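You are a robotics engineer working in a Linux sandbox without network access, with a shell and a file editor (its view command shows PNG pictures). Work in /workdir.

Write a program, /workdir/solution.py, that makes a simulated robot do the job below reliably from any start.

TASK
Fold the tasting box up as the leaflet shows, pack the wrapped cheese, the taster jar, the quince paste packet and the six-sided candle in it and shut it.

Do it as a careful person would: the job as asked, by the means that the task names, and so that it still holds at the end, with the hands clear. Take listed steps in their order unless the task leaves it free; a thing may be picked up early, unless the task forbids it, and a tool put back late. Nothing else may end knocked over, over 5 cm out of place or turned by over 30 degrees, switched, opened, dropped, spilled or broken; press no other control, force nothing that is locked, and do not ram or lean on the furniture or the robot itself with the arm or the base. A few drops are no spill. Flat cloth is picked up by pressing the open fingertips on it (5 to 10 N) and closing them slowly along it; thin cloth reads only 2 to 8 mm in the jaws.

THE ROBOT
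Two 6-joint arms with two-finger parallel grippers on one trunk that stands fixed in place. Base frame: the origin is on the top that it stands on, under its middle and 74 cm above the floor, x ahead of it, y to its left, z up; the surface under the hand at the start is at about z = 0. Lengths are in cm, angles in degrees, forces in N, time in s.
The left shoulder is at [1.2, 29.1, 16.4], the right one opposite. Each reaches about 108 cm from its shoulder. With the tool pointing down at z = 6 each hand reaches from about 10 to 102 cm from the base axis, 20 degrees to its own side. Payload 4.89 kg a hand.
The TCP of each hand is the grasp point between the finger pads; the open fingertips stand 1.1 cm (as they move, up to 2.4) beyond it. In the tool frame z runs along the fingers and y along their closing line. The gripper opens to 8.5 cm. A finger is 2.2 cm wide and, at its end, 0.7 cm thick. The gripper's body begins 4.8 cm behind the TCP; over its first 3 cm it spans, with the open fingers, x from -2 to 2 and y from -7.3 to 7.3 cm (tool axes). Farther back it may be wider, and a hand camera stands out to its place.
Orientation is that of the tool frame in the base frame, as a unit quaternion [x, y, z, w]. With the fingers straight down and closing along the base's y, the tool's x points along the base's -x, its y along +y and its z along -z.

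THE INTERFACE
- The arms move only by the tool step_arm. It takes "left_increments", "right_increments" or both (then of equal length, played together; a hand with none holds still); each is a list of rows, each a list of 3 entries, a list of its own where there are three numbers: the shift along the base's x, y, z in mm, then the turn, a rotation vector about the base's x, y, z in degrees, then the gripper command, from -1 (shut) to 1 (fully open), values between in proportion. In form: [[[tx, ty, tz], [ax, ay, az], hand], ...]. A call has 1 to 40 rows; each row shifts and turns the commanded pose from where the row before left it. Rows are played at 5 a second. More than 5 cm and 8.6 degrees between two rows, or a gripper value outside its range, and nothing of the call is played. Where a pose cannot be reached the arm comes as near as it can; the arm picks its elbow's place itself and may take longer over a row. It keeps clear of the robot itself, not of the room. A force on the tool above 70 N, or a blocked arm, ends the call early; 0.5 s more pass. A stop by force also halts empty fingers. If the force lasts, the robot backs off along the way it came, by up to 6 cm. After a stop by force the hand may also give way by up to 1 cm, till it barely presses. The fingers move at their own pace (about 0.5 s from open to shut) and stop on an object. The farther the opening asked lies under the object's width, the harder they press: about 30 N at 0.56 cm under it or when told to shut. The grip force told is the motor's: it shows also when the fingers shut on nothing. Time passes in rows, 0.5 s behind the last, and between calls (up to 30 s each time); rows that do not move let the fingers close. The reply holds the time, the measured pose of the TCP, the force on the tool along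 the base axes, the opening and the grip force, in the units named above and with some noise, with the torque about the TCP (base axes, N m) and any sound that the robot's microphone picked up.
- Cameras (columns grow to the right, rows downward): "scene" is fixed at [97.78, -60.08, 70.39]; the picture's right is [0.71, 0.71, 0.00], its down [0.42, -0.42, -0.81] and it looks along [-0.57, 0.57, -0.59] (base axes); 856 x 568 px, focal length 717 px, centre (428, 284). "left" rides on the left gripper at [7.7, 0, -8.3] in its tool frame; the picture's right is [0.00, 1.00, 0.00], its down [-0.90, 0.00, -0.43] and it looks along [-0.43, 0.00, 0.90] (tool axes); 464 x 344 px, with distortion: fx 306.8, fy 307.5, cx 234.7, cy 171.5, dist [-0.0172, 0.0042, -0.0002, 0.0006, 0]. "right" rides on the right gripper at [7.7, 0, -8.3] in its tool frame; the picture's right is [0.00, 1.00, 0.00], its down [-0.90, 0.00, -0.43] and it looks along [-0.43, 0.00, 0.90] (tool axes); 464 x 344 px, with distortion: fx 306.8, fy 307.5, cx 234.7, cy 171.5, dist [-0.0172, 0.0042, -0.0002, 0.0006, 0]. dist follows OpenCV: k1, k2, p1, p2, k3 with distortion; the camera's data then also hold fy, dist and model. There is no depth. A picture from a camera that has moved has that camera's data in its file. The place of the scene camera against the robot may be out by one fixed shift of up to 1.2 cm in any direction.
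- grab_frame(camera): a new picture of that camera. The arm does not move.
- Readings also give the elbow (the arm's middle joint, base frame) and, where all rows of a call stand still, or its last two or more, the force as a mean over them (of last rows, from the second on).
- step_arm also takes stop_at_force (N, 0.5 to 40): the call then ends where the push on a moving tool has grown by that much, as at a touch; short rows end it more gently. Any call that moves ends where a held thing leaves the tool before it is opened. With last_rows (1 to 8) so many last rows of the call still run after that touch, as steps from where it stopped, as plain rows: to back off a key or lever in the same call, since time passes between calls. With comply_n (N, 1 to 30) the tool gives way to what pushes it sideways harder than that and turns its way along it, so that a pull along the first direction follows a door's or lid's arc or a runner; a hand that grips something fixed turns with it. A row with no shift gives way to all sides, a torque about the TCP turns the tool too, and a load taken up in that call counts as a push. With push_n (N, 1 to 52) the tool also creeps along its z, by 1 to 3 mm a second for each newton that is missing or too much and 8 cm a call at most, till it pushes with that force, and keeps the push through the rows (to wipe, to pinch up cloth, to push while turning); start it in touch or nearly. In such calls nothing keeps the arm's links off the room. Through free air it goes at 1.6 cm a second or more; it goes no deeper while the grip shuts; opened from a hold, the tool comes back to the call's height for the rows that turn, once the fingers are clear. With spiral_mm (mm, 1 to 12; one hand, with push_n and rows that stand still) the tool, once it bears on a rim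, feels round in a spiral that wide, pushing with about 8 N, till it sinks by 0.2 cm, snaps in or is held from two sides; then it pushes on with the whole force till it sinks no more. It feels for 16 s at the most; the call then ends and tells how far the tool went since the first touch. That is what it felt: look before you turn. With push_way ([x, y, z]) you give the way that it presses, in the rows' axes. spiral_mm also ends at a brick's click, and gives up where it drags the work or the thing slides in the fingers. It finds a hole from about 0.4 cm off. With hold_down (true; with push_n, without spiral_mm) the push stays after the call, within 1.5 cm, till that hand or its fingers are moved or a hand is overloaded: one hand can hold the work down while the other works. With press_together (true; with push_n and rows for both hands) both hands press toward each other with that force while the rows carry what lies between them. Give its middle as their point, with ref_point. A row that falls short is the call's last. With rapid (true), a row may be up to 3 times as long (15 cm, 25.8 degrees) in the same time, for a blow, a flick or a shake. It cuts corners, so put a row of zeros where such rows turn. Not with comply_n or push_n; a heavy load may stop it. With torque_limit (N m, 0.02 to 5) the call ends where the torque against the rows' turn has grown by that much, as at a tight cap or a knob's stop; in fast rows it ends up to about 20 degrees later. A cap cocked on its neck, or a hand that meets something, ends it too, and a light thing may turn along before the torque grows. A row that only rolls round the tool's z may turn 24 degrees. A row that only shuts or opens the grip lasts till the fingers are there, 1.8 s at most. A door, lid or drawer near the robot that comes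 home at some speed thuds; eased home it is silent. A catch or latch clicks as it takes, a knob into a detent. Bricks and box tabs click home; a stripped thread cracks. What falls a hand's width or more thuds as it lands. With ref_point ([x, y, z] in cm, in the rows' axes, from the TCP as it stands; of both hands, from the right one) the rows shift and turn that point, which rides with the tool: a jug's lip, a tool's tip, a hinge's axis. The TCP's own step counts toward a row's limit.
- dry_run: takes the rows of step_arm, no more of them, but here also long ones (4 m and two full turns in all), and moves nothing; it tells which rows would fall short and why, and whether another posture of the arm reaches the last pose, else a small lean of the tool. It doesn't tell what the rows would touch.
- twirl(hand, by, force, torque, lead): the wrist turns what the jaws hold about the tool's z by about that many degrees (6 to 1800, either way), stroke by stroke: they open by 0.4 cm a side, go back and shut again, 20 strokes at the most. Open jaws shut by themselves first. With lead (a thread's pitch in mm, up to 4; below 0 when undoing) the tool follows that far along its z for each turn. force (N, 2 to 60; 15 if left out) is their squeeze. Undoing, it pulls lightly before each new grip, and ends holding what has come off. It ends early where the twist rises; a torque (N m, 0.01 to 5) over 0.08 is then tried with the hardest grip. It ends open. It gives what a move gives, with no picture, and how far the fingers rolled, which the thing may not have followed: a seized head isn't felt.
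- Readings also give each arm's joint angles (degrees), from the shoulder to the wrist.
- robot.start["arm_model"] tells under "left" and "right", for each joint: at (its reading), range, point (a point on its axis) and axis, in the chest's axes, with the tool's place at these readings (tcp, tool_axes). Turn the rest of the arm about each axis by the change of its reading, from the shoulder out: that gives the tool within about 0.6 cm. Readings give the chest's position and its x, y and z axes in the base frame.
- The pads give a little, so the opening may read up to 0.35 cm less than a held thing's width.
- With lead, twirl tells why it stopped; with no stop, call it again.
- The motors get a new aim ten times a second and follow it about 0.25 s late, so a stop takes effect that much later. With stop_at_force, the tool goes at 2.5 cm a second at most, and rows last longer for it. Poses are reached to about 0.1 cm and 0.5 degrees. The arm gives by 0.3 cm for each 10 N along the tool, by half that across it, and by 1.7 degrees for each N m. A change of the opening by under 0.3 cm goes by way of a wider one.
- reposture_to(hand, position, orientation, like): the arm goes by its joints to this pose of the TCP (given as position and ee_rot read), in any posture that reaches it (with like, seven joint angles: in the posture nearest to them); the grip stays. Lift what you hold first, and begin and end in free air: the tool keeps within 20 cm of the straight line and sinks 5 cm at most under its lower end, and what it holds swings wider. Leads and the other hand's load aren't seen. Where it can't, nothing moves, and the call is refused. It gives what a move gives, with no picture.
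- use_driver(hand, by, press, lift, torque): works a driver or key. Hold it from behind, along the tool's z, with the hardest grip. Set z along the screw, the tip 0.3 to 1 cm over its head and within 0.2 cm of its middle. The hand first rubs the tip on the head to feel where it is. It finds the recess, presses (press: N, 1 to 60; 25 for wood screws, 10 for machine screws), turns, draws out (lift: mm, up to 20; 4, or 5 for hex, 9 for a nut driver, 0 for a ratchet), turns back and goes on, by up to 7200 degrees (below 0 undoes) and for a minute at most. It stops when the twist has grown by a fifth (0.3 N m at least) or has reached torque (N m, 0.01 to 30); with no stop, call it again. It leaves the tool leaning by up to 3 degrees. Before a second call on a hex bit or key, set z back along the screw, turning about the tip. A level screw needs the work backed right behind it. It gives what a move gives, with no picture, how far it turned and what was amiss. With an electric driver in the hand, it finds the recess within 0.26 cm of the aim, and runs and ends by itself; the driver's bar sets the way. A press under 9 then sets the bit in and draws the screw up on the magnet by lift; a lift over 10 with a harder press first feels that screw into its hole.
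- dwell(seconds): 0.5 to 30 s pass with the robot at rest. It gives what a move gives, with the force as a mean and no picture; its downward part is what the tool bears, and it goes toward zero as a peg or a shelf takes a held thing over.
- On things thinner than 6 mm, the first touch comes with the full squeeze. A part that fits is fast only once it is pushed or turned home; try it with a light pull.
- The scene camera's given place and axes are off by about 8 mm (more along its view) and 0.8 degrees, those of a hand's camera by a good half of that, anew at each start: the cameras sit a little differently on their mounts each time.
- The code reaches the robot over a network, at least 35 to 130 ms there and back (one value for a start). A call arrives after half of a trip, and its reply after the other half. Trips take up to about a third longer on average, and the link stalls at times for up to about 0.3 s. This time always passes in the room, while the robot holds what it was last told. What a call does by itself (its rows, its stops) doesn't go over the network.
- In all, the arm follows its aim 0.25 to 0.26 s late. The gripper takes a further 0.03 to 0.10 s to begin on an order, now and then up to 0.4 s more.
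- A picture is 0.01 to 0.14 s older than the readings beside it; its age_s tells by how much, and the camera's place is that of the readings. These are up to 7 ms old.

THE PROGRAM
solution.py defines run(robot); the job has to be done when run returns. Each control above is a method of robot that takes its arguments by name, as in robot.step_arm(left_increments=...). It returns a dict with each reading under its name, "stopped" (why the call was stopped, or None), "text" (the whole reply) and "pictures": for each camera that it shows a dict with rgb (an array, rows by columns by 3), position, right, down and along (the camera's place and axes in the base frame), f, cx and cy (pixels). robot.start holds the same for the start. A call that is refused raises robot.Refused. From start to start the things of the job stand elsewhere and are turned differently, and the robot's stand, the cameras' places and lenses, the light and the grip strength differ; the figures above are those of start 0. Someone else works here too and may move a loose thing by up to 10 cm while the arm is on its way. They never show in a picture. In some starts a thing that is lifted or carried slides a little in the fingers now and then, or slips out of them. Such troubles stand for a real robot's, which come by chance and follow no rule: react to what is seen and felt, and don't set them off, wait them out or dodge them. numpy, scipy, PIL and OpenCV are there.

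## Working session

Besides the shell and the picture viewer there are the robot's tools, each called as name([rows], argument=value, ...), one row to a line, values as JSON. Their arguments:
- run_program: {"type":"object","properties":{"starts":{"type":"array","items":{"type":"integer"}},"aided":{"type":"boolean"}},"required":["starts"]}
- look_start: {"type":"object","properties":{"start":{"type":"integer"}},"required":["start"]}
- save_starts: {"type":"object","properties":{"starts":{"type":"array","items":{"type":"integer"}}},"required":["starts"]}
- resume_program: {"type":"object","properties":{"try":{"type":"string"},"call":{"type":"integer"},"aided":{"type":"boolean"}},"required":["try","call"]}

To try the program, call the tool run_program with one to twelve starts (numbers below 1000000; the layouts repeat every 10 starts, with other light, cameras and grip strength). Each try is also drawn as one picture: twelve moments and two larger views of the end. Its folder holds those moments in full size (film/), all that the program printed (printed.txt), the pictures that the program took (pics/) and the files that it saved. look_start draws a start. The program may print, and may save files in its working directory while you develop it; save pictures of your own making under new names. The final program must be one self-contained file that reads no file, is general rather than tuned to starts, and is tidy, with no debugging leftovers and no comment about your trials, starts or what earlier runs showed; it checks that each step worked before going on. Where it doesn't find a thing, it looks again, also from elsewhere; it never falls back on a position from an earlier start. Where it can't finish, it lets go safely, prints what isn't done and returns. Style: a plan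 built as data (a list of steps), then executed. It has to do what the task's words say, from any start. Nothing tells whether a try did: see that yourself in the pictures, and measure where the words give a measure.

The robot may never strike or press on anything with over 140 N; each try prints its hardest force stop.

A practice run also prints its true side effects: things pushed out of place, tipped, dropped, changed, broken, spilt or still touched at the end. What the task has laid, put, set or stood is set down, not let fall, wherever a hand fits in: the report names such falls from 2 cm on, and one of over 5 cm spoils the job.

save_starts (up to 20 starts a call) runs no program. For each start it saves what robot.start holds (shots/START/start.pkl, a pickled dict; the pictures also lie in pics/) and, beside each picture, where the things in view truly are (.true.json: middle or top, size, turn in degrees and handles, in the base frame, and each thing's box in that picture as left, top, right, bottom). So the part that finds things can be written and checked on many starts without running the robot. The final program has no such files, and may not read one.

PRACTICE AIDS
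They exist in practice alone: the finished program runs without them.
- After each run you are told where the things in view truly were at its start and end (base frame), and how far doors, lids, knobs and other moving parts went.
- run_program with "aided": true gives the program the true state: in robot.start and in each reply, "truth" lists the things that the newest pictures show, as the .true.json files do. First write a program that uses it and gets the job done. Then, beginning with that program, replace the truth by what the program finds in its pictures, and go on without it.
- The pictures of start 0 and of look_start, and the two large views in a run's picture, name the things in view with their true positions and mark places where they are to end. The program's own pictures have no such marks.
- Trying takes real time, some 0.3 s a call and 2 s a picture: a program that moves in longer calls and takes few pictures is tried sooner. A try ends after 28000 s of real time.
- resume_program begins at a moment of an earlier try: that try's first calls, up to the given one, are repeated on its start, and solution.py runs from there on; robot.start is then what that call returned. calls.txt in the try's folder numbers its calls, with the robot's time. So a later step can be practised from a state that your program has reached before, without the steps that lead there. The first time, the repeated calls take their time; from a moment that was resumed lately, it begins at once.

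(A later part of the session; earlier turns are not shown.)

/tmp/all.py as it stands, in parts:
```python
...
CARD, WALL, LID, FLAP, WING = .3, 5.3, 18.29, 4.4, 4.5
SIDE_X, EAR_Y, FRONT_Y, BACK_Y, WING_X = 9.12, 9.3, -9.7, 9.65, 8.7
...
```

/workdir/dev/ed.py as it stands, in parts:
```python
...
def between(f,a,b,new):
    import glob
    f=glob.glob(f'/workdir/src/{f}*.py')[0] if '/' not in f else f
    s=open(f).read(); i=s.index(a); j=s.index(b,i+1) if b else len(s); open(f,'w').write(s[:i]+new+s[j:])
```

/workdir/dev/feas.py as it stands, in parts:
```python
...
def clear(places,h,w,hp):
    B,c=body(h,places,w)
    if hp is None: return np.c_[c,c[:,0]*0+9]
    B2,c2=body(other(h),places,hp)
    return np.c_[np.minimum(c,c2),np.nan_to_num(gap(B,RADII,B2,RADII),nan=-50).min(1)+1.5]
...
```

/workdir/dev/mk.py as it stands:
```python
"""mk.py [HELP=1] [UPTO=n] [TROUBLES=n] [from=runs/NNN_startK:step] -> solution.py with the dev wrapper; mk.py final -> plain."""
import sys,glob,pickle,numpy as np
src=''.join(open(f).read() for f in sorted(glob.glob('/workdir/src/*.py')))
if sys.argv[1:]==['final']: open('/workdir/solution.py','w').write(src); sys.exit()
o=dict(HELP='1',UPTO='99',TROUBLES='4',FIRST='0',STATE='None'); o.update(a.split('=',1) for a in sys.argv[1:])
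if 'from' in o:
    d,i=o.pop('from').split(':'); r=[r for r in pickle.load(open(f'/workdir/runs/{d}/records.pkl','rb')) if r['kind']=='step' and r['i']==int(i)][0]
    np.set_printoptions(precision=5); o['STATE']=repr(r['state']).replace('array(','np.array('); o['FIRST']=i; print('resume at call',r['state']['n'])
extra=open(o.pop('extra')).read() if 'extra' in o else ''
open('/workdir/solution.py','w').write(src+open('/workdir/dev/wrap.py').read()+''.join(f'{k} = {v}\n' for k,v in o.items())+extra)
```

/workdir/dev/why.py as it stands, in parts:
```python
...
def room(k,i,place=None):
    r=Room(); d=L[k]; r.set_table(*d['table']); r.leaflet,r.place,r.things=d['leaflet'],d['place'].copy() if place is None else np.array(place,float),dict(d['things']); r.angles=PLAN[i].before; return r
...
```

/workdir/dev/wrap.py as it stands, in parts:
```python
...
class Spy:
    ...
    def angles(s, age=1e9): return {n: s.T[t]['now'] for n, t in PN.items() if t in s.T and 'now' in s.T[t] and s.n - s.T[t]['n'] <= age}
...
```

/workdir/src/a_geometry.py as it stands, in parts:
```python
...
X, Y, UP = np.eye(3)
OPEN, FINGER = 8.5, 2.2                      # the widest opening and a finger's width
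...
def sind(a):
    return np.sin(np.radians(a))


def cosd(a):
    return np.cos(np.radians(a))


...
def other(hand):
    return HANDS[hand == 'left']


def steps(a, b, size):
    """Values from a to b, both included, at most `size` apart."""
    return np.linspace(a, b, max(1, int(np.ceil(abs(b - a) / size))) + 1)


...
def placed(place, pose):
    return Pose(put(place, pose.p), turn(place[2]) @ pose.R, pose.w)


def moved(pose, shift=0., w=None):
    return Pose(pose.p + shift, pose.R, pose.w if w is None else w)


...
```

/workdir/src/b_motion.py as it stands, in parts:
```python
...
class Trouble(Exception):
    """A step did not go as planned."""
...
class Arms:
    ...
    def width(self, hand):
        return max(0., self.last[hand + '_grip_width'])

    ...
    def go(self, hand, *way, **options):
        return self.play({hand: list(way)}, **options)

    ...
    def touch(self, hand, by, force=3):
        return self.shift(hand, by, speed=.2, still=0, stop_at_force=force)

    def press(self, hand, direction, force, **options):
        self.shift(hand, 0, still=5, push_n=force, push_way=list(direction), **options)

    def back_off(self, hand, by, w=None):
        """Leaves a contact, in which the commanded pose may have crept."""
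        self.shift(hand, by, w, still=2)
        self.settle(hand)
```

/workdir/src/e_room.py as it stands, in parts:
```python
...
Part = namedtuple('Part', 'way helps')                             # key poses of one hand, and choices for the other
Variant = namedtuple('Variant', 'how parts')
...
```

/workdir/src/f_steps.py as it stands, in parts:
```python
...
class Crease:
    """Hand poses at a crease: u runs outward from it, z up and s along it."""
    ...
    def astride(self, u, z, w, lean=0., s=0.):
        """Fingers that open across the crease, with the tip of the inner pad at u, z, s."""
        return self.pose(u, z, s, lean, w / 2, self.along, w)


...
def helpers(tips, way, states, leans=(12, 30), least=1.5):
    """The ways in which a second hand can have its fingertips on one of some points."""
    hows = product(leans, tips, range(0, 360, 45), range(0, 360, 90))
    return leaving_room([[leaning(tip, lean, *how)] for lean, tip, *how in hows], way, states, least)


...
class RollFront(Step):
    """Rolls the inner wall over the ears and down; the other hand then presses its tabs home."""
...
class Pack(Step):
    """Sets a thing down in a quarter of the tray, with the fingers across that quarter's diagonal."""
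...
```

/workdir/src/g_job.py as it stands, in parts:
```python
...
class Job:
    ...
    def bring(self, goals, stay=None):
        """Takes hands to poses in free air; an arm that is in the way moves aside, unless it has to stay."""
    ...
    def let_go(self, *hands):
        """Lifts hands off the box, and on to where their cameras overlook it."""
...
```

```bash
cd /workdir && cat src/d_*.py src/e_*.py
```

```text
# ---------------------------------------------------------------- seeing

def ramp(value, low, high):
    return np.clip((value - low) / (high - low), 0, 1)


def tints(rgb):
    """Red against green and green against blue, free of brightness."""
    log = np.log(rgb + 6)
    return log[..., 0] - log[..., 1], log[..., 1] - log[..., 2]


def like_card(rgb):
    a, b = tints(rgb)
    return ramp(a, .03, .11) * ramp(a, .62, .48) * ramp(b, .1, .2) * ramp(b, .85, .65)


def like_table(rgb):
    a, b = tints(rgb)
    return ramp(a, -.14, -.24) * ramp(b, .22, .14) * ramp(b, -.3, -.2)


def like_background(rgb):
    a, b = tints(rgb)
    return ramp(a + np.minimum(b, 0), -.04, -.14)


def like_paper(rgb):
    a, b = tints(rgb)
    return ramp(a, -.14, -.06) * ramp(a, .2, .12) * ramp(b, -.14, -.05) * ramp(b, .32, .2) * ramp(rgb[..., 1], 45, 70)


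def like_red(rgb):
    a, b = tints(rgb)
    return ramp(a, .5, .8) * ramp(b, .6, .4)


def like_yellow(rgb):
    a, b = tints(rgb)
    return ramp(a, -.05, .03) * ramp(b, .55, .8)


def like_thing(rgb):
    return 1 - like_background(rgb)


LOOKS = {'white': like_paper, 'red': like_red, 'yellow': like_yellow}


class View:
    """A picture, its camera and the robot's own parts that hide something in it."""

    def __init__(self, camera, picture, poses, fixes):
        self.camera, self.fixes = camera, fixes
        self.rgb = picture['rgb'].astype(np.float32)
        self.position = np.array(picture['position'], float)
        self.axes = np.column_stack([picture[name] for name in ('right', 'down', 'along')])
        self.focal = np.array([picture['f'], picture.get('fy', picture['f'])])
        self.centre = np.array([picture['cx'], picture['cy']])
        self.dist = picture.get('dist', np.zeros(5))
        coarse = np.dstack(np.meshgrid(*(np.arange(2, n + 2, 4) for n in self.rgb.shape[1::-1])))
        self.rays = np.dstack([(coarse - self.centre) / self.focal, np.ones(coarse.shape[:2])]) @ self.axes.T
        self.depth = first_hit(self.position, self.rays, robot_balls(poses, camera))

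    @property
    def eye(self):
        return self.position + self.axes @ self.fixes[self.camera][:3]

    def project(self, points):
        """Pixels of points, and whether they lie in the picture."""
        axes = self.axes @ Rotation.from_rotvec(self.fixes[self.camera][3:], degrees=True).as_matrix()
        d = (points - self.eye) @ axes
        x, y = np.clip(np.moveaxis(d[..., :2] / np.maximum(d[..., 2:], .1), -1, 0), -1.5, 1.5)
        k1, k2, p1, p2, k3 = self.dist
        r = x * x + y * y
        s = 1 + r * (k1 + r * (k2 + r * k3))
        pixels = self.centre + self.focal * np.stack([x * s + 2 * p1 * x * y + p2 * (r + 2 * x * x),
                                                      y * s + 2 * p2 * x * y + p1 * (r + 2 * y * y)], -1)
        return pixels, (d[..., 2] > 3) & ((pixels > 4) & (pixels < np.array(self.rgb.shape[1::-1]) - 5)).all(-1)

    def colours(self, pixels):
        return np.stack([map_coordinates(self.rgb[..., c], [pixels[..., 1], pixels[..., 0]], order=1, mode='nearest')
                         for c in range(3)], -1)

    def shows(self, points):
        """Pixels of points, and whether nothing of the robot is in the way."""
        pixels, seen = self.project(points)
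        column, row = (pixels[seen] // 4).astype(int).T
        seen[seen] = self.depth[row, column] > np.linalg.norm(points[seen] - self.eye, axis=-1)
        return pixels, seen


def robot_balls(poses, camera):
    """The balls (x, y, z, radius) of the robot that may be in a camera's way."""
    parts = [MAST]
    for hand, pose in poses.items():
        some = np.column_stack([arm_balls(hand, [pose])[0], RADII])
        parts.append(np.vstack([some[LINKS], some[-8:]]) if hand == camera else some)
    return np.vstack(parts)


def first_hit(eye, rays, parts):
    """How far each ray goes from the eye before it meets one of the balls."""
    middles = parts[:, :3] - eye
    along = rays / np.linalg.norm(rays, axis=-1, keepdims=True) @ middles.T
    hit = (dot(middles, middles) - along ** 2 < (parts[:, 3] + .2) ** 2) & (along > 0)
    return np.where(hit, along, np.inf).min(-1)


def border(outline, spacing=.7):
    """Points along a convex outline, each with its outward normal."""
    outline, found = np.asarray(outline, float), []
    for a, b in zip(outline, np.roll(outline, -1, 0)):
        normal = unit([b[1] - a[1], a[0] - b[0]])
        normal *= np.sign(normal @ (a - outline.mean(0)))
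        n = max(1, round(np.linalg.norm(b - a) / spacing))
        found += [[*(a + (b - a) * (k + .5) / n), 0, *normal, 0] for k in range(n)]
    return np.array(found)


BORDERS = [border(panel.outline) for panel in PANELS.values()]
EDGE_PANEL = np.repeat(np.arange(len(PANELS)), [len(some) for some in BORDERS])
EDGE_POINT, EDGE_NORMAL = np.split(np.vstack(BORDERS), 2, 1)
EDGE_POINT[(EDGE_POINT[:, 1] < -20.7) & (np.abs(np.abs(EDGE_POINT[:, 0]) - 5) < 1.7), 1] -= .28      # the tabs
BLOOM = .45                                 # pixels by which bright card spreads over the dark table


def carried(frames, panels, points):
    """Points of the flat blank, each taken along by its panel."""
    R, t = (np.array([frames[name][i] for name in PANELS])[panels] for i in (0, 1))
    return (R @ points[..., None])[..., 0] + t


def silhouette(frames, eye):
    """The box's outline as an eye sees it: panels, points of the blank, and points just outside of them."""
    at = carried(frames, EDGE_PANEL, EDGE_POINT)
    up, out = (carried(frames, EDGE_PANEL, EDGE_POINT + d) - at for d in (UP, EDGE_NORMAL))
    ray = at + up * CARD / 2 - eye
    upper = (dot(up, ray) < 0) != (dot(out, ray) < 0)
    at = at + up * CARD * upper[:, None]
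    away = np.cross(np.cross(up, out), ray)
    away *= np.sign(dot(away, out + up * np.where(upper, 1, -1)[:, None]))[:, None]
    beside = at + .5 * away / np.linalg.norm(away, axis=1, keepdims=True)
    free = np.ones(len(at), bool)
    for name, edge in zip(PANELS, BORDERS):
        R, t = frames[name]
        origin, rays = (eye - t) @ R, (beside - eye) @ R
        hit = origin + rays * ((CARD / 2 - origin[2]) / rays[:, 2:])
        free &= (hit @ edge[:, 3:].T - dot(edge[:, :3], edge[:, 3:])).max(1) > .15
    return EDGE_PANEL[free], (EDGE_POINT + UP * CARD * upper[:, None])[free], beside[free]


def find_edges(view, frames, reach):
    """Where the picture has the box's outline, looking `reach` cm to both sides of the expected one."""
    panels, points, beside = silhouette(frames, view.eye)
    at = carried(frames, panels, points)
    pixels, seen = view.shows(at)
    panels, points, at, beside, pixels = (a[seen] for a in (panels, points, at, beside, pixels))
    normals = view.project(beside)[0] - pixels
    scale = 2 * np.linalg.norm(normals, axis=1, keepdims=True)
    normals *= 2 / scale
    far = int(np.clip(reach * scale.max(initial=0), 2, 40))
    s = np.arange(-far - 4, far + 5)
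    colours = view.colours(pixels[:, None] + s[:, None] * normals[:, None])
    card, back, s = like_card(colours), like_background(colours), s[4:-4]
    fit = np.minimum(card[:, :-8] + card[:, 1:-7] + card[:, 2:-6], back[:, 6:-2] + back[:, 7:-1] + back[:, 8:]) / 3
    step = colours[:, 3:-5, 0] - colours[:, 5:-3, 0]
    fit = (fit > .6) * (np.abs(s) <= reach * scale + 2) * np.maximum(step, 0) / (1 + np.abs(s) / (reach * scale + 2))
    found, pixels = fit.max(1) > 6, pixels + s[fit.argmax(1), None] * normals
    colours = view.colours(pixels[:, None] + np.arange(-3.5, 3.6, .5)[:, None] * normals[:, None])
    warmth = colours @ [1, -.6, -.2]
    inner, outer = warmth[:, :3].mean(1, keepdims=True), warmth[:, -3:].mean(1, keepdims=True)
    offset = ((warmth[:, 3:-3] - outer) / np.maximum(inner - outer, 1)).sum(1) / 2 - 2.25
    found &= np.abs(offset) < 1.5
    return [a[found] for a in (panels, points, pixels + (offset[:, None] - BLOOM) * normals, normals, scale[:, 0])], len(found)


Fit = namedtuple('Fit', 'place angles doubt share count')
MOUNT_ERROR = {'left': [.3] * 3 + [.35] * 3, 'right': [.3] * 3 + [.35] * 3, 'scene': [.6] * 3 + [.6] * 3}


def fit_box(views, place, angles, loose, reaches=(1.2, .6, .3), cameras=()):
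    """Fits the box's place, the `loose` angles (name: spread) and the `cameras`' mounts to the outline in views."""
    fixes = views[0].fixes
    prior = np.concatenate([place, [angles.get(name, 0) for name in loose], np.zeros(6 * len(cameras))])
    spread = np.concatenate([[3, 3, 10], list(loose.values())] + [MOUNT_ERROR[name] for name in cameras])
    x = np.concatenate([prior[:3 + len(loose)]] + [fixes[name] for name in cameras])

    def frames_of(x):
        fixes.update(zip(cameras, x[3 + len(loose):].reshape(-1, 6)))
        return panel_frames(x[:3], {**angles, **dict(zip(loose, x[3:]))})

    def misses(x):
        frames = frames_of(x)
        return np.concatenate([dot(view.project(carried(frames, panels, points))[0] - pixels, normals)
                               / np.hypot(1, .06 * scale) for view, (panels, points, pixels, normals, scale) in edges])

    for reach in reaches:
        edges, expected = zip(*(find_edges(view, frames_of(x), reach) for view in views))
        edges = list(zip(views, edges))
        for width in (1 + 5 * reach, .5 + 3 * reach, .5 + reach):
            miss = misses(x)
            slope = np.column_stack([(misses(x + d) - miss) / .01 for d in .01 * np.eye(len(x))])
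            weighed = slope.T / (1 + (miss / width) ** 2) ** 2 / 3
            spreads = np.linalg.inv(weighed @ slope + np.diag(spread ** -2.))
            x = x - spreads @ (weighed @ miss + (x - prior) / spread ** 2)
    good = int((np.abs(misses(x)) < 1.5).sum())
    doubt = np.sqrt(np.diag(spreads))
    return Fit(x[:3], {**angles, **dict(zip(loose, x[3:]))}, dict(zip(['x', 'y', 'yaw', *loose], doubt)),
               good / max(1, sum(expected)), good)


def card_evidence(view, inside):
    """The picture at a quarter of its size: 1 for card over the table, -1 for bare table, else 0."""
    rgb = cv2.resize(view.rgb, view.depth.shape[::-1], interpolation=cv2.INTER_AREA)
    ground = view.position - view.rays * view.position[2] / np.minimum(view.rays[..., 2:], -.01)
    return (like_card(rgb) * (inside(ground) > 1.5) - like_table(rgb)) * np.isinf(view.depth)


def search_box(views, inside, place, angles, loose, unsure):
    """Shifts the box and bends its `loose` panels till they cover the card in the views; `unsure` ones may be anywhere."""
    evidence = [card_evidence(view, inside) for view in views]
    prior = np.array([*place, *(angles.get(name, 0) for name in loose)], float)
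    spread = np.array([3, 3, 10, *(40 if name in unsure else size for name, size in loose.items())])
    cuts = np.cumsum([len(some) for some in BORDERS])[:-1]

    def merit(x):
        frames = panel_frames(x[:3], {**angles, **dict(zip(loose, x[3:]))})
        points, total = carried(frames, EDGE_PANEL, EDGE_POINT + UP * CARD / 2), 0
        for view, chart in zip(views, evidence):
            mask = np.zeros(chart.shape, np.uint8)
            for outline in np.split(np.int32(view.project(points)[0] * 4 - 6), cuts):
                cv2.fillPoly(mask, [outline], 1, shift=4)
            total += chart[mask > 0].sum()
        return total - 8 * (((x - prior) / spread) ** 2).sum()

    x, axes = prior, np.diag([1, 1, 2] + [5] * len(loose))
    best = merit(x)
    for size in (4, 2, 1, .5):
        moves = [sign * size * axis for axis in axes for sign in (1, -1)]
        moves += [k * axes[3 + list(loose).index(name)] for name in unsure for k in range(-27, 16, 3) if size > 1]
        for _ in range(6):
            before = best
            for move in moves:
                if (x + move)[3:].min(initial=0) > -60 and (tried := merit(x + move)) > best:
                    best, x = tried, x + move
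            if best == before:
                break
    return x[:3], {**angles, **dict(zip(loose, x[3:]))}


def plan_view(views, like, z, xs, ys):
    """A level plane as the views show it: 1 where it looks alike, -1 where not, 0 where it is not seen."""
    points = np.dstack([*np.meshgrid(xs, ys, indexing='ij'), np.full((len(xs), len(ys)), z)])
    total, weight = np.zeros(points.shape[:2]), np.full(points.shape[:2], .02)
    for view in views:
        pixels, seen = view.shows(points)
        near = (50 / np.linalg.norm(points[seen] - view.eye, axis=-1)) ** 2
        total[seen] += near * (2 * like(view.colours(pixels[seen])) - 1)
        weight[seen] += near
    return total / weight


def match(views, pattern, area, cell, yaws, allowed=None):
    """The best place in an area (x0, x1, y0, y1) for a pattern: layers of look, height, points and weight."""
    half = int(max(np.linalg.norm(points, axis=1).max() for _, _, points, _ in pattern) / cell) + 2
    xs, ys = (np.arange(a - half * cell, b + (half + 1) * cell, cell) for a, b in (area[:2], area[2:]))
    planes = {key: plan_view(views, *key, xs, ys) for key in {layer[:2] for layer in pattern}}
    spots = np.dstack(np.meshgrid(xs[half:-half], ys[half:-half], indexing='ij'))
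    barred = 0 if allowed is None else 9 * ~allowed(spots)
    best = -np.inf, None
    for yaw in yaws:
        score = 0
        for like, z, points, weight in pattern:
            kernel = np.zeros((2 * half + 1,) * 2)
            np.add.at(kernel, tuple(np.rint(points @ turn(yaw)[:2, :2].T / cell).astype(int).T + half), weight / len(points))
            score = score + cv2.filter2D(planes[like, z], -1, kernel)[half:-half, half:-half]
        score = score - barred
        if score.max() > best[0]:
            best = score.max(), np.array([*spots[score >= score.max()][0], yaw])
    return best


def band(outlines, low, high, cell):
    """Points that lie from `low` to `high` outside of some convex outlines (under 0: inside)."""
    corners = np.vstack(outlines)
    points = np.dstack(np.meshgrid(*(np.arange(a - high, b + high, cell) for a, b in
                                     zip(corners.min(0), corners.max(0))))).reshape(-1, 2)
    edges = [border(outline, 99) for outline in outlines]
    out = np.min([(points @ e[:, 3:5].T - dot(e[:, :3], e[:, 3:])).max(1) for e in edges], 0)
    return points[(out >= low) & (out <= high)]


def box_pattern(angles):
    lying = [corners[:, :2] for corners in panel_corners(angles).values() if corners[:, 2].max() < 2.5]
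    return [(like_card, .2, band(lying, -99, .1, 1), .6), (like_card, .2, band(lying, .6, 3.5, 1), -.4)]


def leaflet_pattern():
    half, across = BOARD_WIDTH / 2, np.arange(-20.5, 21)
    pattern = [(like_table, 0, np.array([(x, BOARD_EDGE[1] - y) for x in across for y in (1, 2)]), .15)]
    for up in (1, 8, 15, 22, 28.5):
        _, y, z = BOARD_EDGE + BOARD_UP * up
        pattern += [(like_paper, z, np.array([(x, y) for x in across]), .11),
                    (like_paper, z, np.array([(s * (half + x), y) for s in (1, -1) for x in (1, 2, 3)]), -.04)]
    _, y, z = BOARD_EDGE + BOARD_UP * (BOARD_LENGTH + 2)
    return pattern + [(like_paper, z, np.array([(x, y) for x in across]), -.1)]
< truncated lines 310-338 >
...edtuple('Variant', 'how parts')
Choice = namedtuple('Choice', 'score hand how ways helps')


def stacked(ways):
    """Ways of equal length as one pose of arrays."""
    return Pose(*(np.array([[pose[i] for pose in way] for way in ways]) for i in range(3)))


def spread_over(places, points):
    """Points of the box's frame at each of many places."""
    return np.asarray(points, float) @ np.swapaxes(turn(places[:, 2]), 1, 2) + (places * [1, 1, 0])[:, None]


def seen_from(places, points):
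    """Points of the base frame in the box's frame at each of many places."""
    return (points - (places * [1, 1, 0])[:, None]) @ turn(places[:, 2])


class Footprint:
    """How far it is from some panels, seen from above, in any of some states."""

    def __init__(self, states, names=PANELS):
        chart = np.ones((400, 400), np.uint8)
        for corners, name in product(map(panel_corners, states), names):
            cv2.fillConvexPoly(chart, np.int32(np.rint(corners[name][:, 1::-1] * 2 + 200)), 0)
        self.far = np.minimum(cv2.distanceTransform(chart, cv2.DIST_L2, 5) / 2, 99)

    def gaps(self, places, circles):
        """The gap to each circle (x, y, radius) at each place."""
        cells = np.clip(np.rint(seen_from(places, circles * [1, 1, 0]) * 2 + 200), 0, 399).astype(int)
        return self.far[cells[..., 0], cells[..., 1]] - circles[:, 2]


class Room:
    """What is known of the table and of all that is on it."""

    def __init__(self):
        self.table = self.leaflet = self.place = None
        self.fence = -FENCE, FENCE
        self.angles, self.things, self.packed = {}, {}, set()

    def set_table(self, place, half):
        """The arms may reach a little beyond the table's ends; farther out there may be a wall."""
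        self.table, ends = (place, half), place[1] + (np.abs(turn(place[2])[1, :2]) @ half + 11) * np.array([-1, 1])
        self.fence = min(ends[0], -FENCE), max(ends[1], FENCE)

    def inside(self, points):
        """How far points lie inside the table's edge."""
        place, half = self.table
        return (half - np.abs((points[..., :2] - place[:2]) @ turn(place[2])[:2, :2])).min(-1)

    def fixed_circles(self):
        if self.leaflet is None:
            return FEET
        rim = border(both_sides((BOARD_WIDTH / 2, -FOOT / 2), (BOARD_WIDTH / 2, FOOT / 2)), 2)[:, :3]
        return np.vstack([FEET, put(self.leaflet, rim) + [0, 0, .5]])

    def thing_circles(self, names):
        return np.reshape([[*self.things[name][:2], np.linalg.norm(THINGS[name].outline, axis=1).max()]
                           for name in names], (-1, 3))

    def slabs(self, things=(), box=False):
        """The leaflet, some things and, if asked for, those panels of the box that do not lie flat."""
        panels = box_slabs(self.place, self.angles) if box and self.place is not None else []
        return ((leaflet_slabs(self.leaflet) if self.leaflet is not None else [])
                + [thing_slab(name, self.things[name]) for name in things] + [slab for slab in panels if slab[0][2] > .8])

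    def clearance(self, hand, q, w, slabs):
        """An arm's balls, and how clear it is of its joints' stops, the table, the fence, the mast, itself and some slabs."""
        B = balls(hand, q, w)
        return B, np.nan_to_num(np.min([
            (np.minimum(B[..., 1] - self.fence[0], self.fence[1] - B[..., 1]) - RADII).min(-1),
            np.minimum(q - JOINT_RANGE[:, 0], JOINT_RANGE[:, 1] - q).min(-1) / 3,
            (B[..., 2] - RADII)[..., 2:-8].min(-1), gap(B, BERTH, MAST[:, :3], MAST[:, 3]) + 1,
            gap(B[..., OUTER, :], RADII[OUTER], B[..., ROOT, :], RADII[ROOT]),
            (slab_gap(B, slabs) - RADII)[..., 2:].min(-1)], 0), nan=-99)

    def clear_at(self, hand, poses, slabs):
        p, R, w = map(np.array, zip(*poses))
        return self.clearance(hand, joints(hand, p, R), w, slabs)

    def reach(self, hand, places, ways, slabs, tall=()):
        """An arm's balls and least clearance for each place of the box and each way."""
        ways, R = stacked(ways), turn(places[:, 2])[:, None, None]
        q = joints(hand, (R @ ways.p[..., None])[..., 0] + (places * [1, 1, 0])[:, None, None], R @ ways.R)
        B, clear = self.clearance(hand, q, ways.w, slabs)
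        if tall:
            links = seen_from(places, B[..., LINKS, :].reshape(len(places), -1, 3)).reshape(B[..., LINKS, :].shape)
            clear = np.fmin(clear, (slab_gap(links, tall) - RADII[LINKS]).min(-1))
        return B, np.where(np.ptp(q[..., 5], axis=-1) < 180, clear.min(-1), -99)

    def best_help(self, hand, places, part, slabs, tall, least, enough):
        """For each place, the clearance of a part with the best help of the other hand, and which that is."""
        B, own = (a[:, 0] for a in self.reach(hand, places, [part.way], slabs, tall))
        which = np.zeros(len(places), int)
        if part.helps is None:
            return own, which
        best, first = np.full(len(places), -99.), 0
        while first < len(part.helps):
            left = np.flatnonzero((own > least) & (best < np.minimum(own, enough)))
            if not len(left):
                break
            some = part.helps[first:first + 1 + 300 // len(left)]
            C, clear = self.reach(other(hand), places[left], some, slabs, tall)
            between = np.minimum(gap(B[left, None], BERTH, C[..., LINKS, :], BERTH[LINKS]),
                                 gap(B[left, None][..., LINKS, :], BERTH[LINKS], C[..., HAND, :], BERTH[HAND]))
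            clear = np.fmin(np.minimum(clear, np.minimum(own[left, None], enough)), between.min(-1) + .5)
            better = clear.max(1) > best[left]
            best[left[better]], which[left[better]] = clear.max(1)[better], first + clear.argmax(1)[better]
            first += len(some)
        return best, which

    def choose(self, step, things, tried=()):
        """The best way to do a step where the box is, clear of some things; None if there is none."""
        here, slabs, best, top = self.place[None], self.slabs(things), None, -np.inf
        if (self.inside(put(self.place, step.rests)).min() < 0
                or step.sweep.gaps(here, self.fixed_circles()).min() < 0
                or step.sweep.gaps(here, self.thing_circles(things)).min(initial=9) < 0):
            return None
        for variant, hand in product(step.options, HANDS):
            shunned = 2 * sum(choice.hand == hand and choice.how is variant.how for choice in tried)
            least = max(TIGHT, top + shunned)
            found = [self.best_help(hand, here, part, slabs, step.tall, least, AMPLE) for part in variant.parts]
            score = min(AMPLE, *(clear[0] for clear, _ in found))
            if score > least:
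                top = score - shunned
                best = Choice(score, hand, variant.how, [part.way for part in variant.parts],
                              [part.helps and part.helps[i[0]] for part, (_, i) in zip(variant.parts, found)])
        return best

    def suits(self, step, places, need):
        """Whether a step can be done at each of many places."""
        fit = ((self.inside(spread_over(places, step.rests)).min(1) > 1.2)
               & (step.footprint.gaps(places, self.fixed_circles()).min(1) > 1))
        done, slabs = np.zeros(len(places), bool), self.slabs()
        for variant, hand in product(step.options, HANDS):
            left = np.flatnonzero(fit & ~done)
            for part in variant.parts:
                if len(left):
                    left = left[self.best_help(hand, places[left], part, slabs, step.tall, need, need + .1)[0] > need]
            done[left] = True
        return done

    def slide_gaps(self, goals, circles):
        """The least gap to each circle on the straight slide to each goal."""
        footprint = Footprint([self.angles])
        return np.min([footprint.gaps(self.place + t * (goals - self.place), circles) for t in steps(1 / 8, 1, 1 / 8)], 0)

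    def better_place(self, coming, turns):
        """A place within a straight slide at which the next step, and as many more as may be, can be done."""
        goals = self.place + np.array(list(product(range(-24, 37, 2), range(-42, 43, 3), turns)))
        goals = goals[self.inside(spread_over(goals, coming[0].rests)).min(1) > 1.2]
        circles = self.fixed_circles()
        now = Footprint([self.angles]).gaps(self.place[None], circles)
        goals = goals[(self.slide_gaps(goals, circles) >= np.minimum(now - .3, .6)).all(1)]
        for need in (ROOMY + .8, ROOMY + .2, TIGHT + .3):
            left = goals[self.suits(coming[0], goals, need)] if len(goals) else goals
            if len(left) >= 8:
                break
        if not len(left):
            return None
        cost = (np.linalg.norm((left - self.place)[:, :2], axis=1) + .3 * np.abs(left[:, 2] - self.place[2])
                + 25 * (self.slide_gaps(left, self.thing_circles(self.things)) < 1.5).sum(1))
        alive = np.argsort(cost)[:1500]
        for step in coming[1:]:
            if len(alive):
                alive = alive[self.suits(step, left[alive], need)]
                cost[alive] -= 8
        return left[cost.argmin()]

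    def best_stroke(self, grips, move):
        """The hand, the grip and the largest part of a move of the box that it can make with that grip."""
        tall = [slab for slab in box_slabs(NOWHERE, self.angles) if slab[0][2] > 6]
        places = self.place + steps(0, 1, 1 / 6)[:, None] * move
        ways = [[moved(grip, 7 * UP), grip] for grip in grips]
        clear = np.array([np.minimum.accumulate(self.reach(hand, places, ways, self.slabs(), tall)[1]) for hand in HANDS])
        merit = np.where(clear > TIGHT, np.minimum(clear, AMPLE) + 4 * np.arange(7)[:, None], -99)[:, 1:]
        hand, part, grip = np.unravel_index(merit.argmax(), merit.shape)
        if merit.max() < 0:
            raise Trouble('no hand can slide the box')
        return HANDS[hand], grips[grip], (part + 1) / 6

    def free_places(self, name, goal, hands):
        """Places for a thing that are out of the box's way up to its goal, and that some hands can reach upright."""
        spots = np.array([(x, y, 2.6) for x in range(12, 80, 4) for y in range(-84, 85, 4)])
        others = np.vstack([self.fixed_circles(), self.thing_circles(set(self.things) - {name})])
        spots = spots[(self.inside(spots) > 6) & (np.linalg.norm((spots[:, None] - others)[..., :2], axis=2) - others[:, 2] > 9).all(1)]
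        away = Footprint([{}]).gaps(self.place + steps(0, 1, 1 / 6)[:, None] * (goal - self.place), spots).min(0)
        cost = np.linalg.norm((spots - self.things[name])[:, :2], axis=1) - 4 * np.minimum(away, 18)
        places = np.array([(*spots[i, :2], yaw) for i in np.argsort(cost) if away[i] > 7 for yaw in range(0, 360, 90)]).reshape(-1, 3)
        way = [moved(grasp(name), 10 * UP), grasp(name)]
        fit = {hand: self.reach(hand, places, [way], self.slabs())[1][:, 0] > 3 for hand in HANDS}
        return np.vstack([places[fit[hand] & fit[second]][:8] for hand in hands for second in HANDS])

    def best_carry(self, name, goals, leans):
        """The hand, its grasp, and the thing's place as it is taken up and as it is set down at one of some goals."""
        starts = self.things[name] + np.outer(np.arange(0, 360, max(30, THINGS[name].period)), UP)
        others, best = [thing for thing in self.things if thing != name], (-99, None)
        for lean, roll, hand in product(leans, (0, 180), HANDS):
            grip = grasp(name, lean, roll)
            wide = moved(grip, w=min(OPEN, grip.w + 2))
            first = self.reach(hand, starts, [[moved(wide, 10 * UP), wide]], self.slabs(others, box=True))[1][:, 0]
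            second = self.reach(hand, goals, [[moved(grip, 10 * UP), grip]], self.slabs(others))[1][:, 0]
            spins = [joints(hand, put(place, grip.p), turn(place[2]) @ grip.R)[5] for place in (*starts, *goals)]
            swing = np.nan_to_num(np.abs(np.subtract.outer(spins[:len(starts)], spins[len(starts):])))
            clear = np.minimum.outer(first, second)
            far = np.linalg.norm((starts[0] - SHOULDER * MIRROR[hand])[:2]) + np.linalg.norm((goals - starts[0])[:, :2], axis=1)
            merit = np.minimum(clear, 3) - swing / 400 - lean / 40 - far / 40
            i, j = np.unravel_index(np.where(clear > TIGHT, merit, -99).argmax(), merit.shape)
            if clear[i, j] > TIGHT and merit[i, j] > best[0]:
                best = merit[i, j], hand, grip, starts[i], goals[j]
        return best[1:] if best[1] else None

    def route(self, hand, start, goal, second, w, room):
        """Joint angles from one pose to another that keep some `room` to all things and to the second arm's balls."""
        slabs = self.slabs(self.things, box=True)
        weights = np.array([1.6, 1.6, 1.2, .7, .7, .5])

        def clearance(q):
            B, clear = self.clearance(hand, q, np.full(len(q), w), slabs)
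            return np.fmin(np.minimum(clear, (B[..., 2] - RADII)[:, -8:].min(1) - 1), apart(B, second))

        def free(a, b):
            q = np.linspace(a, b, 2 + int(np.abs((b - a) * weights).max() / 2))
            need = np.minimum(room, (ends - .15 + .04 * np.linalg.norm((q[:, None] - nodes[:2]) * weights, axis=2)).min(1))
            return (clearance(q) > need).all()

        vias = [moved(pose, up * UP) for up in (0, 5, 10, 16, 24) for pose in (start, goal)]
        nodes = joints(hand, np.array([pose.p for pose in vias]), np.array([pose.R for pose in vias]))
        ends = clearance(nodes[:2])
        if ends[0] < -50 or ends[1] < 0:
            return None
        random = np.random.default_rng(0)
        for count in (0, 60) if room > 2 else (0, 60, 300):
            between = nodes[0] + random.random((count, 6)) * (nodes[1] - nodes[0])
            between[::2, 1:3] = random.uniform([-30, 50], [30, 110], (count // 2, 2))
            between += random.normal(0, [15, 10, 12, 0, 8, 30], (count, 6))
            between[:, 3] = between[:, 1] + between[:, 2] - random.uniform(*np.sort(nodes[:2] @ [0, 1, 1, -1, 0, 0]) + [-10, 10], count)
            nodes = np.vstack([nodes, between])
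            nodes = np.vstack([nodes[:2], nodes[2:][clearance(nodes[2:]) > room + .2]])
            lengths = np.linalg.norm((nodes[:, None] - nodes) * weights, axis=2) + 8
            for _ in range(20 + count):
                cost, before = dijkstra(lengths, indices=1, return_predecessors=True)
                if np.isinf(cost[0]):
                    break
                path = [0]
                while path[-1] != 1:
                    path.append(before[path[-1]])
                blocked = [(i, j) for i, j in zip(path, path[1:]) if not free(nodes[i], nodes[j])]
                if not blocked:
                    return nodes[path]
                for i, j in blocked:
                    lengths[i, j] = lengths[j, i] = 0
        return None
```

```bash
cd /workdir && ls runs | tr '\n' ' '; echo; grep -E "roll|in |squeeze|open|away|press" runs/025*/printed.txt runs/028*/printed.txt 2>/dev/null | cut -c1-260 | head -50; sed -n '/class Hinge/,$p' dev/xlib.py
```

```text
002_start5 003_start1 004_start1 005_start5 006_start5 007_start5 008_start5 009_start5 010_start5 011_start5 012_start5 013_start15 013_start5 014_start5 015_start5 016_start5 017_start5 018_start5 019_start5 020_start5 021_start5 022_start5 023_start5 024_start5 025_start5 026_start5 027_start5 028_start5 029_start5 030_start5 031_start5 032_start5 033_start5 034_start5 035_start0 035_start1 035_start2 035_start3 035_start4 035_start5 035_start6 035_start7 035_start8 035_start9 036_start0 036_start1 036_start2 036_start3 036_start4 036_start5 036_start6 036_start7 036_start8 036_start9 037_start1 038_start5 038_start6 039_start5 039_start6 040_start6 041_start6 042_start5 042_start6 
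runs/025_start5/printed.txt:in [3.79 6.09] F [ 1.78 -0.1 ] w 4.17   47.3 -4.4 2.0 0 iw=4 wt=4 rs=82 ls=82 fw=86 rfe=89 lfe=89 rbe=-35 lbe=-36
runs/025_start5/printed.txt:roll 45 [0.74 5.51] F [2.48 3.1 ] w 4.18   47.3 -4.4 2.0 0 iw=12 wt=28 fw=92 rfe=107 lfe=107
runs/025_start5/printed.txt:roll 90 [0.14 4.26] F [3.16 9.8 ] w 4.28   47.3 -4.4 2.0 0 iw=28 wt=56 rfe=106 lfe=106
runs/025_start5/printed.txt:roll 120 [-0.04  4.02] F [-0.02 28.4 ] w 3.89   47.3 -4.4 2.0 0 iw=81 wt=27 rs=83 ls=84 fw=91 rfe=99 lfe=100
runs/025_start5/printed.txt:roll 150 [0.08 2.72] F [1.08 9.8 ] w 2.57   47.3 -4.4 2.0 0 iw=98 wt=50 rs=86 ls=86 fw=90 rfe=91 lfe=91
runs/025_start5/printed.txt:roll 170 [0.05 2.43] F [0.83 6.1 ] w 1.59   47.3 -4.4 2.0 0 iw=111 wt=56 rs=87 ls=87 rfe=90 lfe=90
runs/025_start5/printed.txt:roll 180 [0.04 2.33] F [1.19 6.1 ] w 1.03   47.3 -4.4 2.0 0 iw=120 wt=57 rs=88 ls=88
runs/025_start5/printed.txt:squeeze [-0.37  2.33] F [1.03 8.1 ] w 0.93   47.3 -4.4 2.0 0 wt=59
runs/025_start5/printed.txt:open [1.6  2.17] F [-1.63  2.1 ] w 3.98   47.3 -4.4 2.0 0 iw=107 wt=47 fw=88
runs/025_start5/printed.txt:away [ 1.6  14.02] F [1.2 0.4] w 3.98   47.3 -4.4 2.0 0 iw=67 wt=31 rs=85 ls=87 fw=52 rfe=85 lfe=85
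runs/028_start5/printed.txt:press 10 t=178.9 l: [ 54.65 -11.76   7.72] e[ 0.01 -0.01 -0.06] F[-1.7  0.8 11.1] w0.0 r: [ 47.61 -13.65   4.65] e[-0.02  0.03 -0.09] F[ 0.2  0.3 -0.5] w0.99
runs/028_start5/printed.txt:press 18 t=180.7 l: [ 54.65 -11.77   7.61] e[ 0.01 -0.02 -0.17] F[-2.1  1.6 16.4] w0.0 r: [ 47.61 -13.67   4.65] e[-0.02  0.01 -0.09] F[-0.4 -0.5 -0.1] w0.99
runs/028_start5/printed.txt:STOPPED stopped in row 3 (right hand): the held thing left the tool; the commanded pose is now the measured one
runs/028_start5/printed.txt:press 28 t=181.9 l: [ 54.63 -11.71   7.5 ] e[0. 0. 0.] F[-0.2  0.8  3. ] w0.0 r: [ 47.61 -13.68   4.64] e[-0.02  0.   -0.1 ] F[-0.5 -0.3 -0.5] w0.99
runs/028_start5/printed.txt:press 40 t=183.7 l: [ 54.64 -11.66   7.27] e[ 0.01  0.05 -0.23] F[-6.   2.7 38.5] w0.0 r: [ 47.62 -13.7    4.64] e[-0.01 -0.02 -0.1 ] F[ 1.2 -0.7 -1.2] w0.99
runs/028_start5/printed.txt:open [1.72 2.2 ] F [-0.6 -0.6] w 4.02   47.4 -4.4 2.0 0 wt=92
runs/028_start5/printed.txt:away [ 1.76 13.95] F [ 0.21 -0.1 ] w 4.02   47.4 -4.4 2.0 0
class Hinge:
    """u outward, z up from the table, s along; finger +1 = outer finger's pad tip edge, -1 = inner finger's, 0 = middle"""
    def __init__(s,x,h,o,d,cam):
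        s.x,s.h=x,h; c,B=x.frame() if not hasattr(x,'fr') else x.fr; s.o=c+B@np.array([*o,0.]); s.d=B@np.array([*d,0.]); s.cam=B@np.array([*cam,0.])
    def __call__(s,u,z,al=0,w=8.5,f=1,along=0,side=0):
        R=tool(-UP*cosd(al)-s.d*sind(al),x=s.cam); out=s.d*cosd(al)-UP*sind(al)
        if side: R=rot(out,side)@R
        return (s.o+u*s.d+z*UP+along*s.cam-f*w/2*out-tiplen(w)*R[:,2],R,w/4.25-1)
    def tip(s,f=1):
        p,R=s.x.pose(s.h); w=4.25*(s.x.g[s.h]+1); out=R[:,1]*np.sign(R[:,1]@s.d); q=p+f*w/2*out+tiplen(w)*R[:,2]-s.o
        return np.array([q@s.d,q[2]])
    def force(s):
        F=np.array(s.x.last[s.h+'_ft_force']); return np.array([F@s.d,F[2]])
    def go(s,way,**kw): return s.x.go(**{s.h:way},**kw)
    def log(s,t): print(t,s.tip(),'F',s.force(),'w',s.x.last[s.h+'_grip_width'],end=''); s.x.angles()
    def arc(s,r,t,z0=0,al=3.5,w=8.5): return s(r*cosd(t)+.1*sind(t),z0+r*sind(t)+.12*(1-cosd(t))-(.1 if t==0 else 0),al,w)
    def lift(s,L,mid=18,top=27,load=11,pre=.3,shrink=0,al=3.5,w=8.5):
        x=s.x; s.go([s(L+.6,9,al,w),s(L+.6,.5,al,w)],hold=1); x.touch(s.h,[0,0,-1.5],f=3); z0=s.tip()[1]
        r=L-pre; s.go([s(L+.5,z0-.05,al,w)])
        for k in range(6):
            s.go([s.arc(r,0,z0)],hold=3,mm=4); F=s.force(); s.log(f'pre z0={z0:.2f} r={r:.2f}')
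            if F[0]>load-1.5: break
            r-=min(.3,(load+.5-F[0])/30)
        s.go([s.arc(r-shrink*t,t,z0) for t in np.arange(3,mid+1,3)],hold=1); s.log('mid')
        s.go([s.arc(r-shrink*t,t,z0) for t in np.arange(mid+3,top+1,3)],hold=1); s.log('lifted')
        s.go([s(L+.7,r*sind(top),al,w),s(L+.7,.4,al,w),s(L+.5,z0,al,w)]); s.log('free')
        return r,z0
    def push(s,L,t,r=3.85,al=15,w=8.5):
        if t<90-al:
            cu,cz=L*cosd(t)+.15*sind(t),.15+L*sind(t)-.15*cosd(t); d=np.interp(t,[8,20,90-al],[.35,1,L-r])
            return s(cu-d*sind(al),cz-d*cosd(al),al,w)
        return s(r*cosd(t)+.15*sind(t),.15+r*sind(t)-.15*cosd(t),al,w)
def hold(x,h,tip,z,xd,f=35):
    c,B=x.frame(); R=B@tool(z,x=xd); p=c+B@np.array(tip,float)-2.38*R[:,2]
    x.go(**{h:[(p+[0,0,12],R,-1),(p+[0,0,1.2],R,-1)]}); x.touch(h,[0,0,-3]); x.shift(h,[0,0,0],hold=6,push_n=f,hold_down=True,push_way=[0,0,-1],comply_n=2); x.show('held',(h,))

def free(x,h,dz=5):
    x.shift(h,[0,0,dz],hold=2); x.sync(h)
def drag(x,pts,Rs,c2,yaw2,f=10):
    c,B=x.frame(); yaw=np.degrees(np.arctan2(B[1,0],B[0,0]))
    def at(h,k,z):
        M=rot(UP,(yaw2-yaw)*k); R=M@B@Rs[h]
        return (c+(np.array([*c2,0])-c)*k+M@B@[*pts[h],z]-2.38*R[:,2],R,-1)
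    x.go(**{h:[at(h,0,12),at(h,0,1)] for h in pts},hold=1)
    x.go(**{h:[at(h,0,.1)] for h in pts},mm=3,hold=2); x.show('down')
    n=int(max(np.linalg.norm(at(h,1,0)[0]-at(h,0,0)[0]) for h in pts)/.5)+1
    x.go(**{h:[at(h,k/n,.1) for k in range(1,n+1)] for h in pts},hold=2,push_n=f,push_way=[0,0,-1]); x.show('dragged'); x.angles()
    x.go(**{h:[(x.cmd[h][0]+[0,0,6],x.cmd[h][1])] for h in pts},hold=2); x.angles()
    for h in pts: x.sync(h)
```

```bash
cd /workdir && cat dev/ed.py && cat > /tmp/p.py <<'EOF'
exec(open('dev/ed.py').read())
between('f_', 'class RollFront(Step):', 'class Pack(Step):', '''class RollFront(Step):
    """Rolls the inner wall over the ears and down; the other hand then presses its tabs home."""
    name = 'roll the inner wall over and click its tabs home'
    leaves = {'front wall': 90, 'wall top': 90, 'inner wall': 90, 'right side': 89, 'left side': 89,
              'right front ear': 90, 'left front ear': 90}
    accepts = {'front wall': (80, 100)}
    SPRUNG = {'front wall': 52, 'wall top': 40, 'inner wall': 62}

    @staticmethod
    def way(camera, rolled=False):
        """The inner fingertip spirals in towards the crease: that keeps the tabs from catching on the base."""
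        crease = Crease((2.5 * camera, FRONT_Y), (0, -1), (camera, 0))
        if rolled:
            way = [crease.astride(u, z, OPEN, 25) for u, z in ((-1, 13), (-2.7, 7.6), (-7.2, 7.2))]
        else:
            way = [crease.astride(13, 10, 4, 25), crease.astride(12, 5.5, 4, 25)]
            way += [crease.astride(9.8 * cosd(angle) + .7 * sind(angle), 9.8 * sind(angle), 4, 25) for angle in steps(35, 90, 5)]
        for angle in steps(95 if rolled else 5, 180, 5):
            r, top = np.interp(angle, [0, 60, 100, 140, 180], [3.8, 4.2, 4.1, 3.6, 2.7]), min(55, angle / 2)
            u = -.62 * sind(top) - r * sind(angle) + np.interp(angle, [0, 65], [.8, CARD / 2]) * cosd(angle)
            z = 5.45 + .62 * cosd(top) + r * cosd(angle) + CARD / 2 * sind(angle)
            lean = np.interp(angle, [90, 135, 170], [25, 10, 0])
            outer = .17 + np.interp(angle, [75, 105], [.7, 0])
            way.append(crease.astride(u, z, max(4 if angle < 60 else .9, (outer - u) / cosd(lean)), lean))
        return way

    def variants(self):
        for camera in (1, -1):
            way = self.way(camera)
            key, tops = [way[i] for i in (0, 1, 13, 31, -1)], [(-x * camera, -9.35, 5.8) for x in (6, 7.5)]
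            yield Variant(camera, [Part(key, helpers([(0, 3, CARD)], key, self.states)),
                                   Part(way[-1:], helpers(tops, way[-1:], [self.after], (15, 30, 45), .5))])

    def work(self, job, hand, camera, choice):
        way, second, top = self.way(camera, job.room.angles.get('inner wall', 0) > 20), other(hand), choice.helps[1][0]
        job.room.angles.update(self.SPRUNG)
        job.go(hand, *way[:-30])
        for k in (-30, -24, -18, -12, -6):
            job.go(hand, *way[k:k + 6 or None], still=2)
        for up in (0, .3, .6, .9):
            job.go(hand, moved(way[-1], up * UP, 0), still=3)
            if job.arms.width(hand) < 1.05:
                break
        job.go(hand, moved(way[-1], w=1), still=3)
        job.room.angles = dict(self.after)
        job.let_go(second)
        job.bring({second: placed(job.room.place, moved(top, 3 * UP))}, stay=hand)
        job.go(second, moved(top, 1.3 * UP))
        job.arms.heard.clear()
        job.arms.touch(second, -2 * UP, 5)
        for force in (10, 18, 28, 40):
            job.arms.press(second, -UP, force)
        clicks = job.arms.heard.count('click')
        job.arms.back_off(second, 4 * UP)
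        job.go(hand, moved(way[-1], w=4), still=2)
        job.go(hand, moved(way[-1], 7 * UP, 4))
        if clicks < 2:
            job.room.angles.update(self.SPRUNG)
            raise Trouble('the tabs did not click')


''')
EOF
python3 /tmp/p.py && python3 dev/mk.py from=042_start5:5 UPTO=9 && python3 dev/mk.py from=042_start5:5 UPTO=12
```

```text
def sub(f,a,b,n=1):
    import glob
    f=glob.glob(f'/workdir/src/{f}*.py')[0] if '/' not in f else f
    s=open(f).read(); assert s.count(a)>=1,(f,a); open(f,'w').write(s.replace(a,b) if n==0 else s.replace(a,b,n))
def between(f,a,b,new):
    import glob
    f=glob.glob(f'/workdir/src/{f}*.py')[0] if '/' not in f else f
    s=open(f).read(); i=s.index(a); j=s.index(b,i+1) if b else len(s); open(f,'w').write(s[:i]+new+s[j:])
resume at call 159
resume at call 159
```

resume_program(try="042_start5", call=159, aided=true)

```text
start 5: the program ran to its end; ended at 361 s after 54 calls; force stops 0; side effects: tasting box is still touched; picture: runs/043_start5/film.png
truly, at the start (base frame, cm): tasting box middle [48.5, -5.1, 0.2], turned 3.0 degrees; wrapped cheese middle [56.2, -30.7, 1.4], turned 122.0 degrees; tasting box inside top [48.5, -4.9, 0.3], turned 3.0 degrees; taster jar middle [33.1, -33.2, 1.6], turned -99.0 degrees; quince paste packet middle [25.3, -18.0, 1.2], turned -149.0 degrees; six-sided candle middle [61.3, 30.1, 1.3], turned 149.0 degrees; tasting box right front ear middle [61.0, -16.6, 0.2], turned to -0.0 degrees (shut 90.0, open 0.0); tasting box inner wall middle [49.6, -23.3, 0.2], turned to -0.0 degrees (shut 90.0, open 0.0); tasting box wall top middle [49.4, -20.4, 0.2], turned to -0.0 degrees (shut 90.0, open 0.0); tasting box front wall middle [49.2, -17.4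, 0.2], turned to -0.0 degrees (shut 90.0, open 0.0); tasting box right lid wing middle [57.8, 20.0, 0.2], turned to 0.0 degrees (shut 90.0, open 0.0); tasting box lid middle [47.1, 19.0, 0.2], turned to 0.0 degrees (shut 90.0, open 0.0); tasting box right back ear middle [59.6, 7.8, 0.2], turned to 0.0 degrees (shut 90.0, open 0.0); tasting box back wall middle [47.8, 7.2, 0.2], turned to -0.0 degrees (shut 90.0, open 0.0); tasting box right side middle [60.3, -4.4, 0.2], turned to 0.0 degrees (shut 90.0, open 0.0); tasting box lid flap middle [46.4, 30.3, 0.2], turned to 0.0 degrees (shut 90.0, open 0.0)
truly, at the end (base frame, cm): tasting box middle [48.5, -5.1, 0.1], turned 3.0 degrees; wrapped cheese middle [56.2, -30.7, 1.4], turned 122.0 degrees; tasting box inside top [48.5, -5.0, 0.3], turned 3.0 degrees; six-sided candle middle [61.3, 30.1, 1.3], turned 149.0 degrees; tasting box right side middle [57.6, -4.6, 2.8], turned to 90.3 degrees (shut 90.0, open 0.0); tasting box back wall middle [47.8, 7.2, 0.1], turned to 0.2 degrees (shut 90.0, open 0.0); tasting box left side middle [39.4, -5.7, 2.8], turned to 90.2 degrees (shut 90.0, open 0.0); tasting box inner wall middle [49.0, -14.1, 3.1], turned to 108.6 degrees (shut 90.0, open 0.0); tasting box wall top middle [49.0, -14.5, 5.6], turned to 69.6 degrees (shut 90.0, open 0.0); tasting box front wall middle [49.1, -14.8, 2.8], turned to 89.8 degrees (shut 90.0, open 0.0); tasting box right back ear middle [58.9, 7.0, 2.8], turned to -41.9 degrees (shut 90.0, open 0.0); tasting box left back ear middle [36.8, 5.7, 2.8], turned to -41.5 degrees (shut 90.0, open 0.0); tasting box lid middle [47.1, 19.0, 0.2], turned to -0.1 degrees (shut 90.0, open 0.0); tasting box right lid wing middle [57.9, 19.9, 0.2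], turned to 0.0 degrees (shut 90.0, open 0.0); tasting box left lid wing middle [36.3, 18.7, 0.2], turned to 0.0 degrees (shut 90.0, open 0.0); tasting box lid flap middle [46.5, 30.3, 0.2], turned to 0.0 degrees (shut 90.0, open 0.0)
truly, parts that move: tasting box right front ear turns from 90 (shut) to 0 (open) degrees: -0 at the start, -78.9 to 151.7 on the way, 89.6 at the end; tasting box inner wall turns from 90 (shut) to 0 (open) degrees: -0 at the start, -0 to 110 on the way, 108.6 at the end; tasting box wall top turns from 90 (shut) to 0 (open) degrees: -0 at the start, -0 to 97.2 on the way, 69.6 at the end; tasting box front wall turns from 90 (shut) to 0 (open) degrees: -0 at the start, -0 to 90.6 on the way, 89.8 at the end; tasting box right lid wing turns from 90 (shut) to 0 (open) degrees: 0 at the start, 0 to 0 on the way, 0 at the end; tasting box lid turns from 90 (shut) to 0 (open) degrees: 0 at the start, -0.6 to 0.1 on the way, -0.1 at the end; tasting box right back ear turns from 90 (shut) to 0 (open) degrees: 0 at the start, -78.9 to 0 on the way, -41.9 at the end; tasting box back wall turns from 90 (shut) to 0 (open) degrees: -0 at the start, -1.1 to 0.5 on the way, 0.2 at the end
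roll the inner wall over and click its tabs home: the tabs did not click
EXC
left 14 clock 360.7
```

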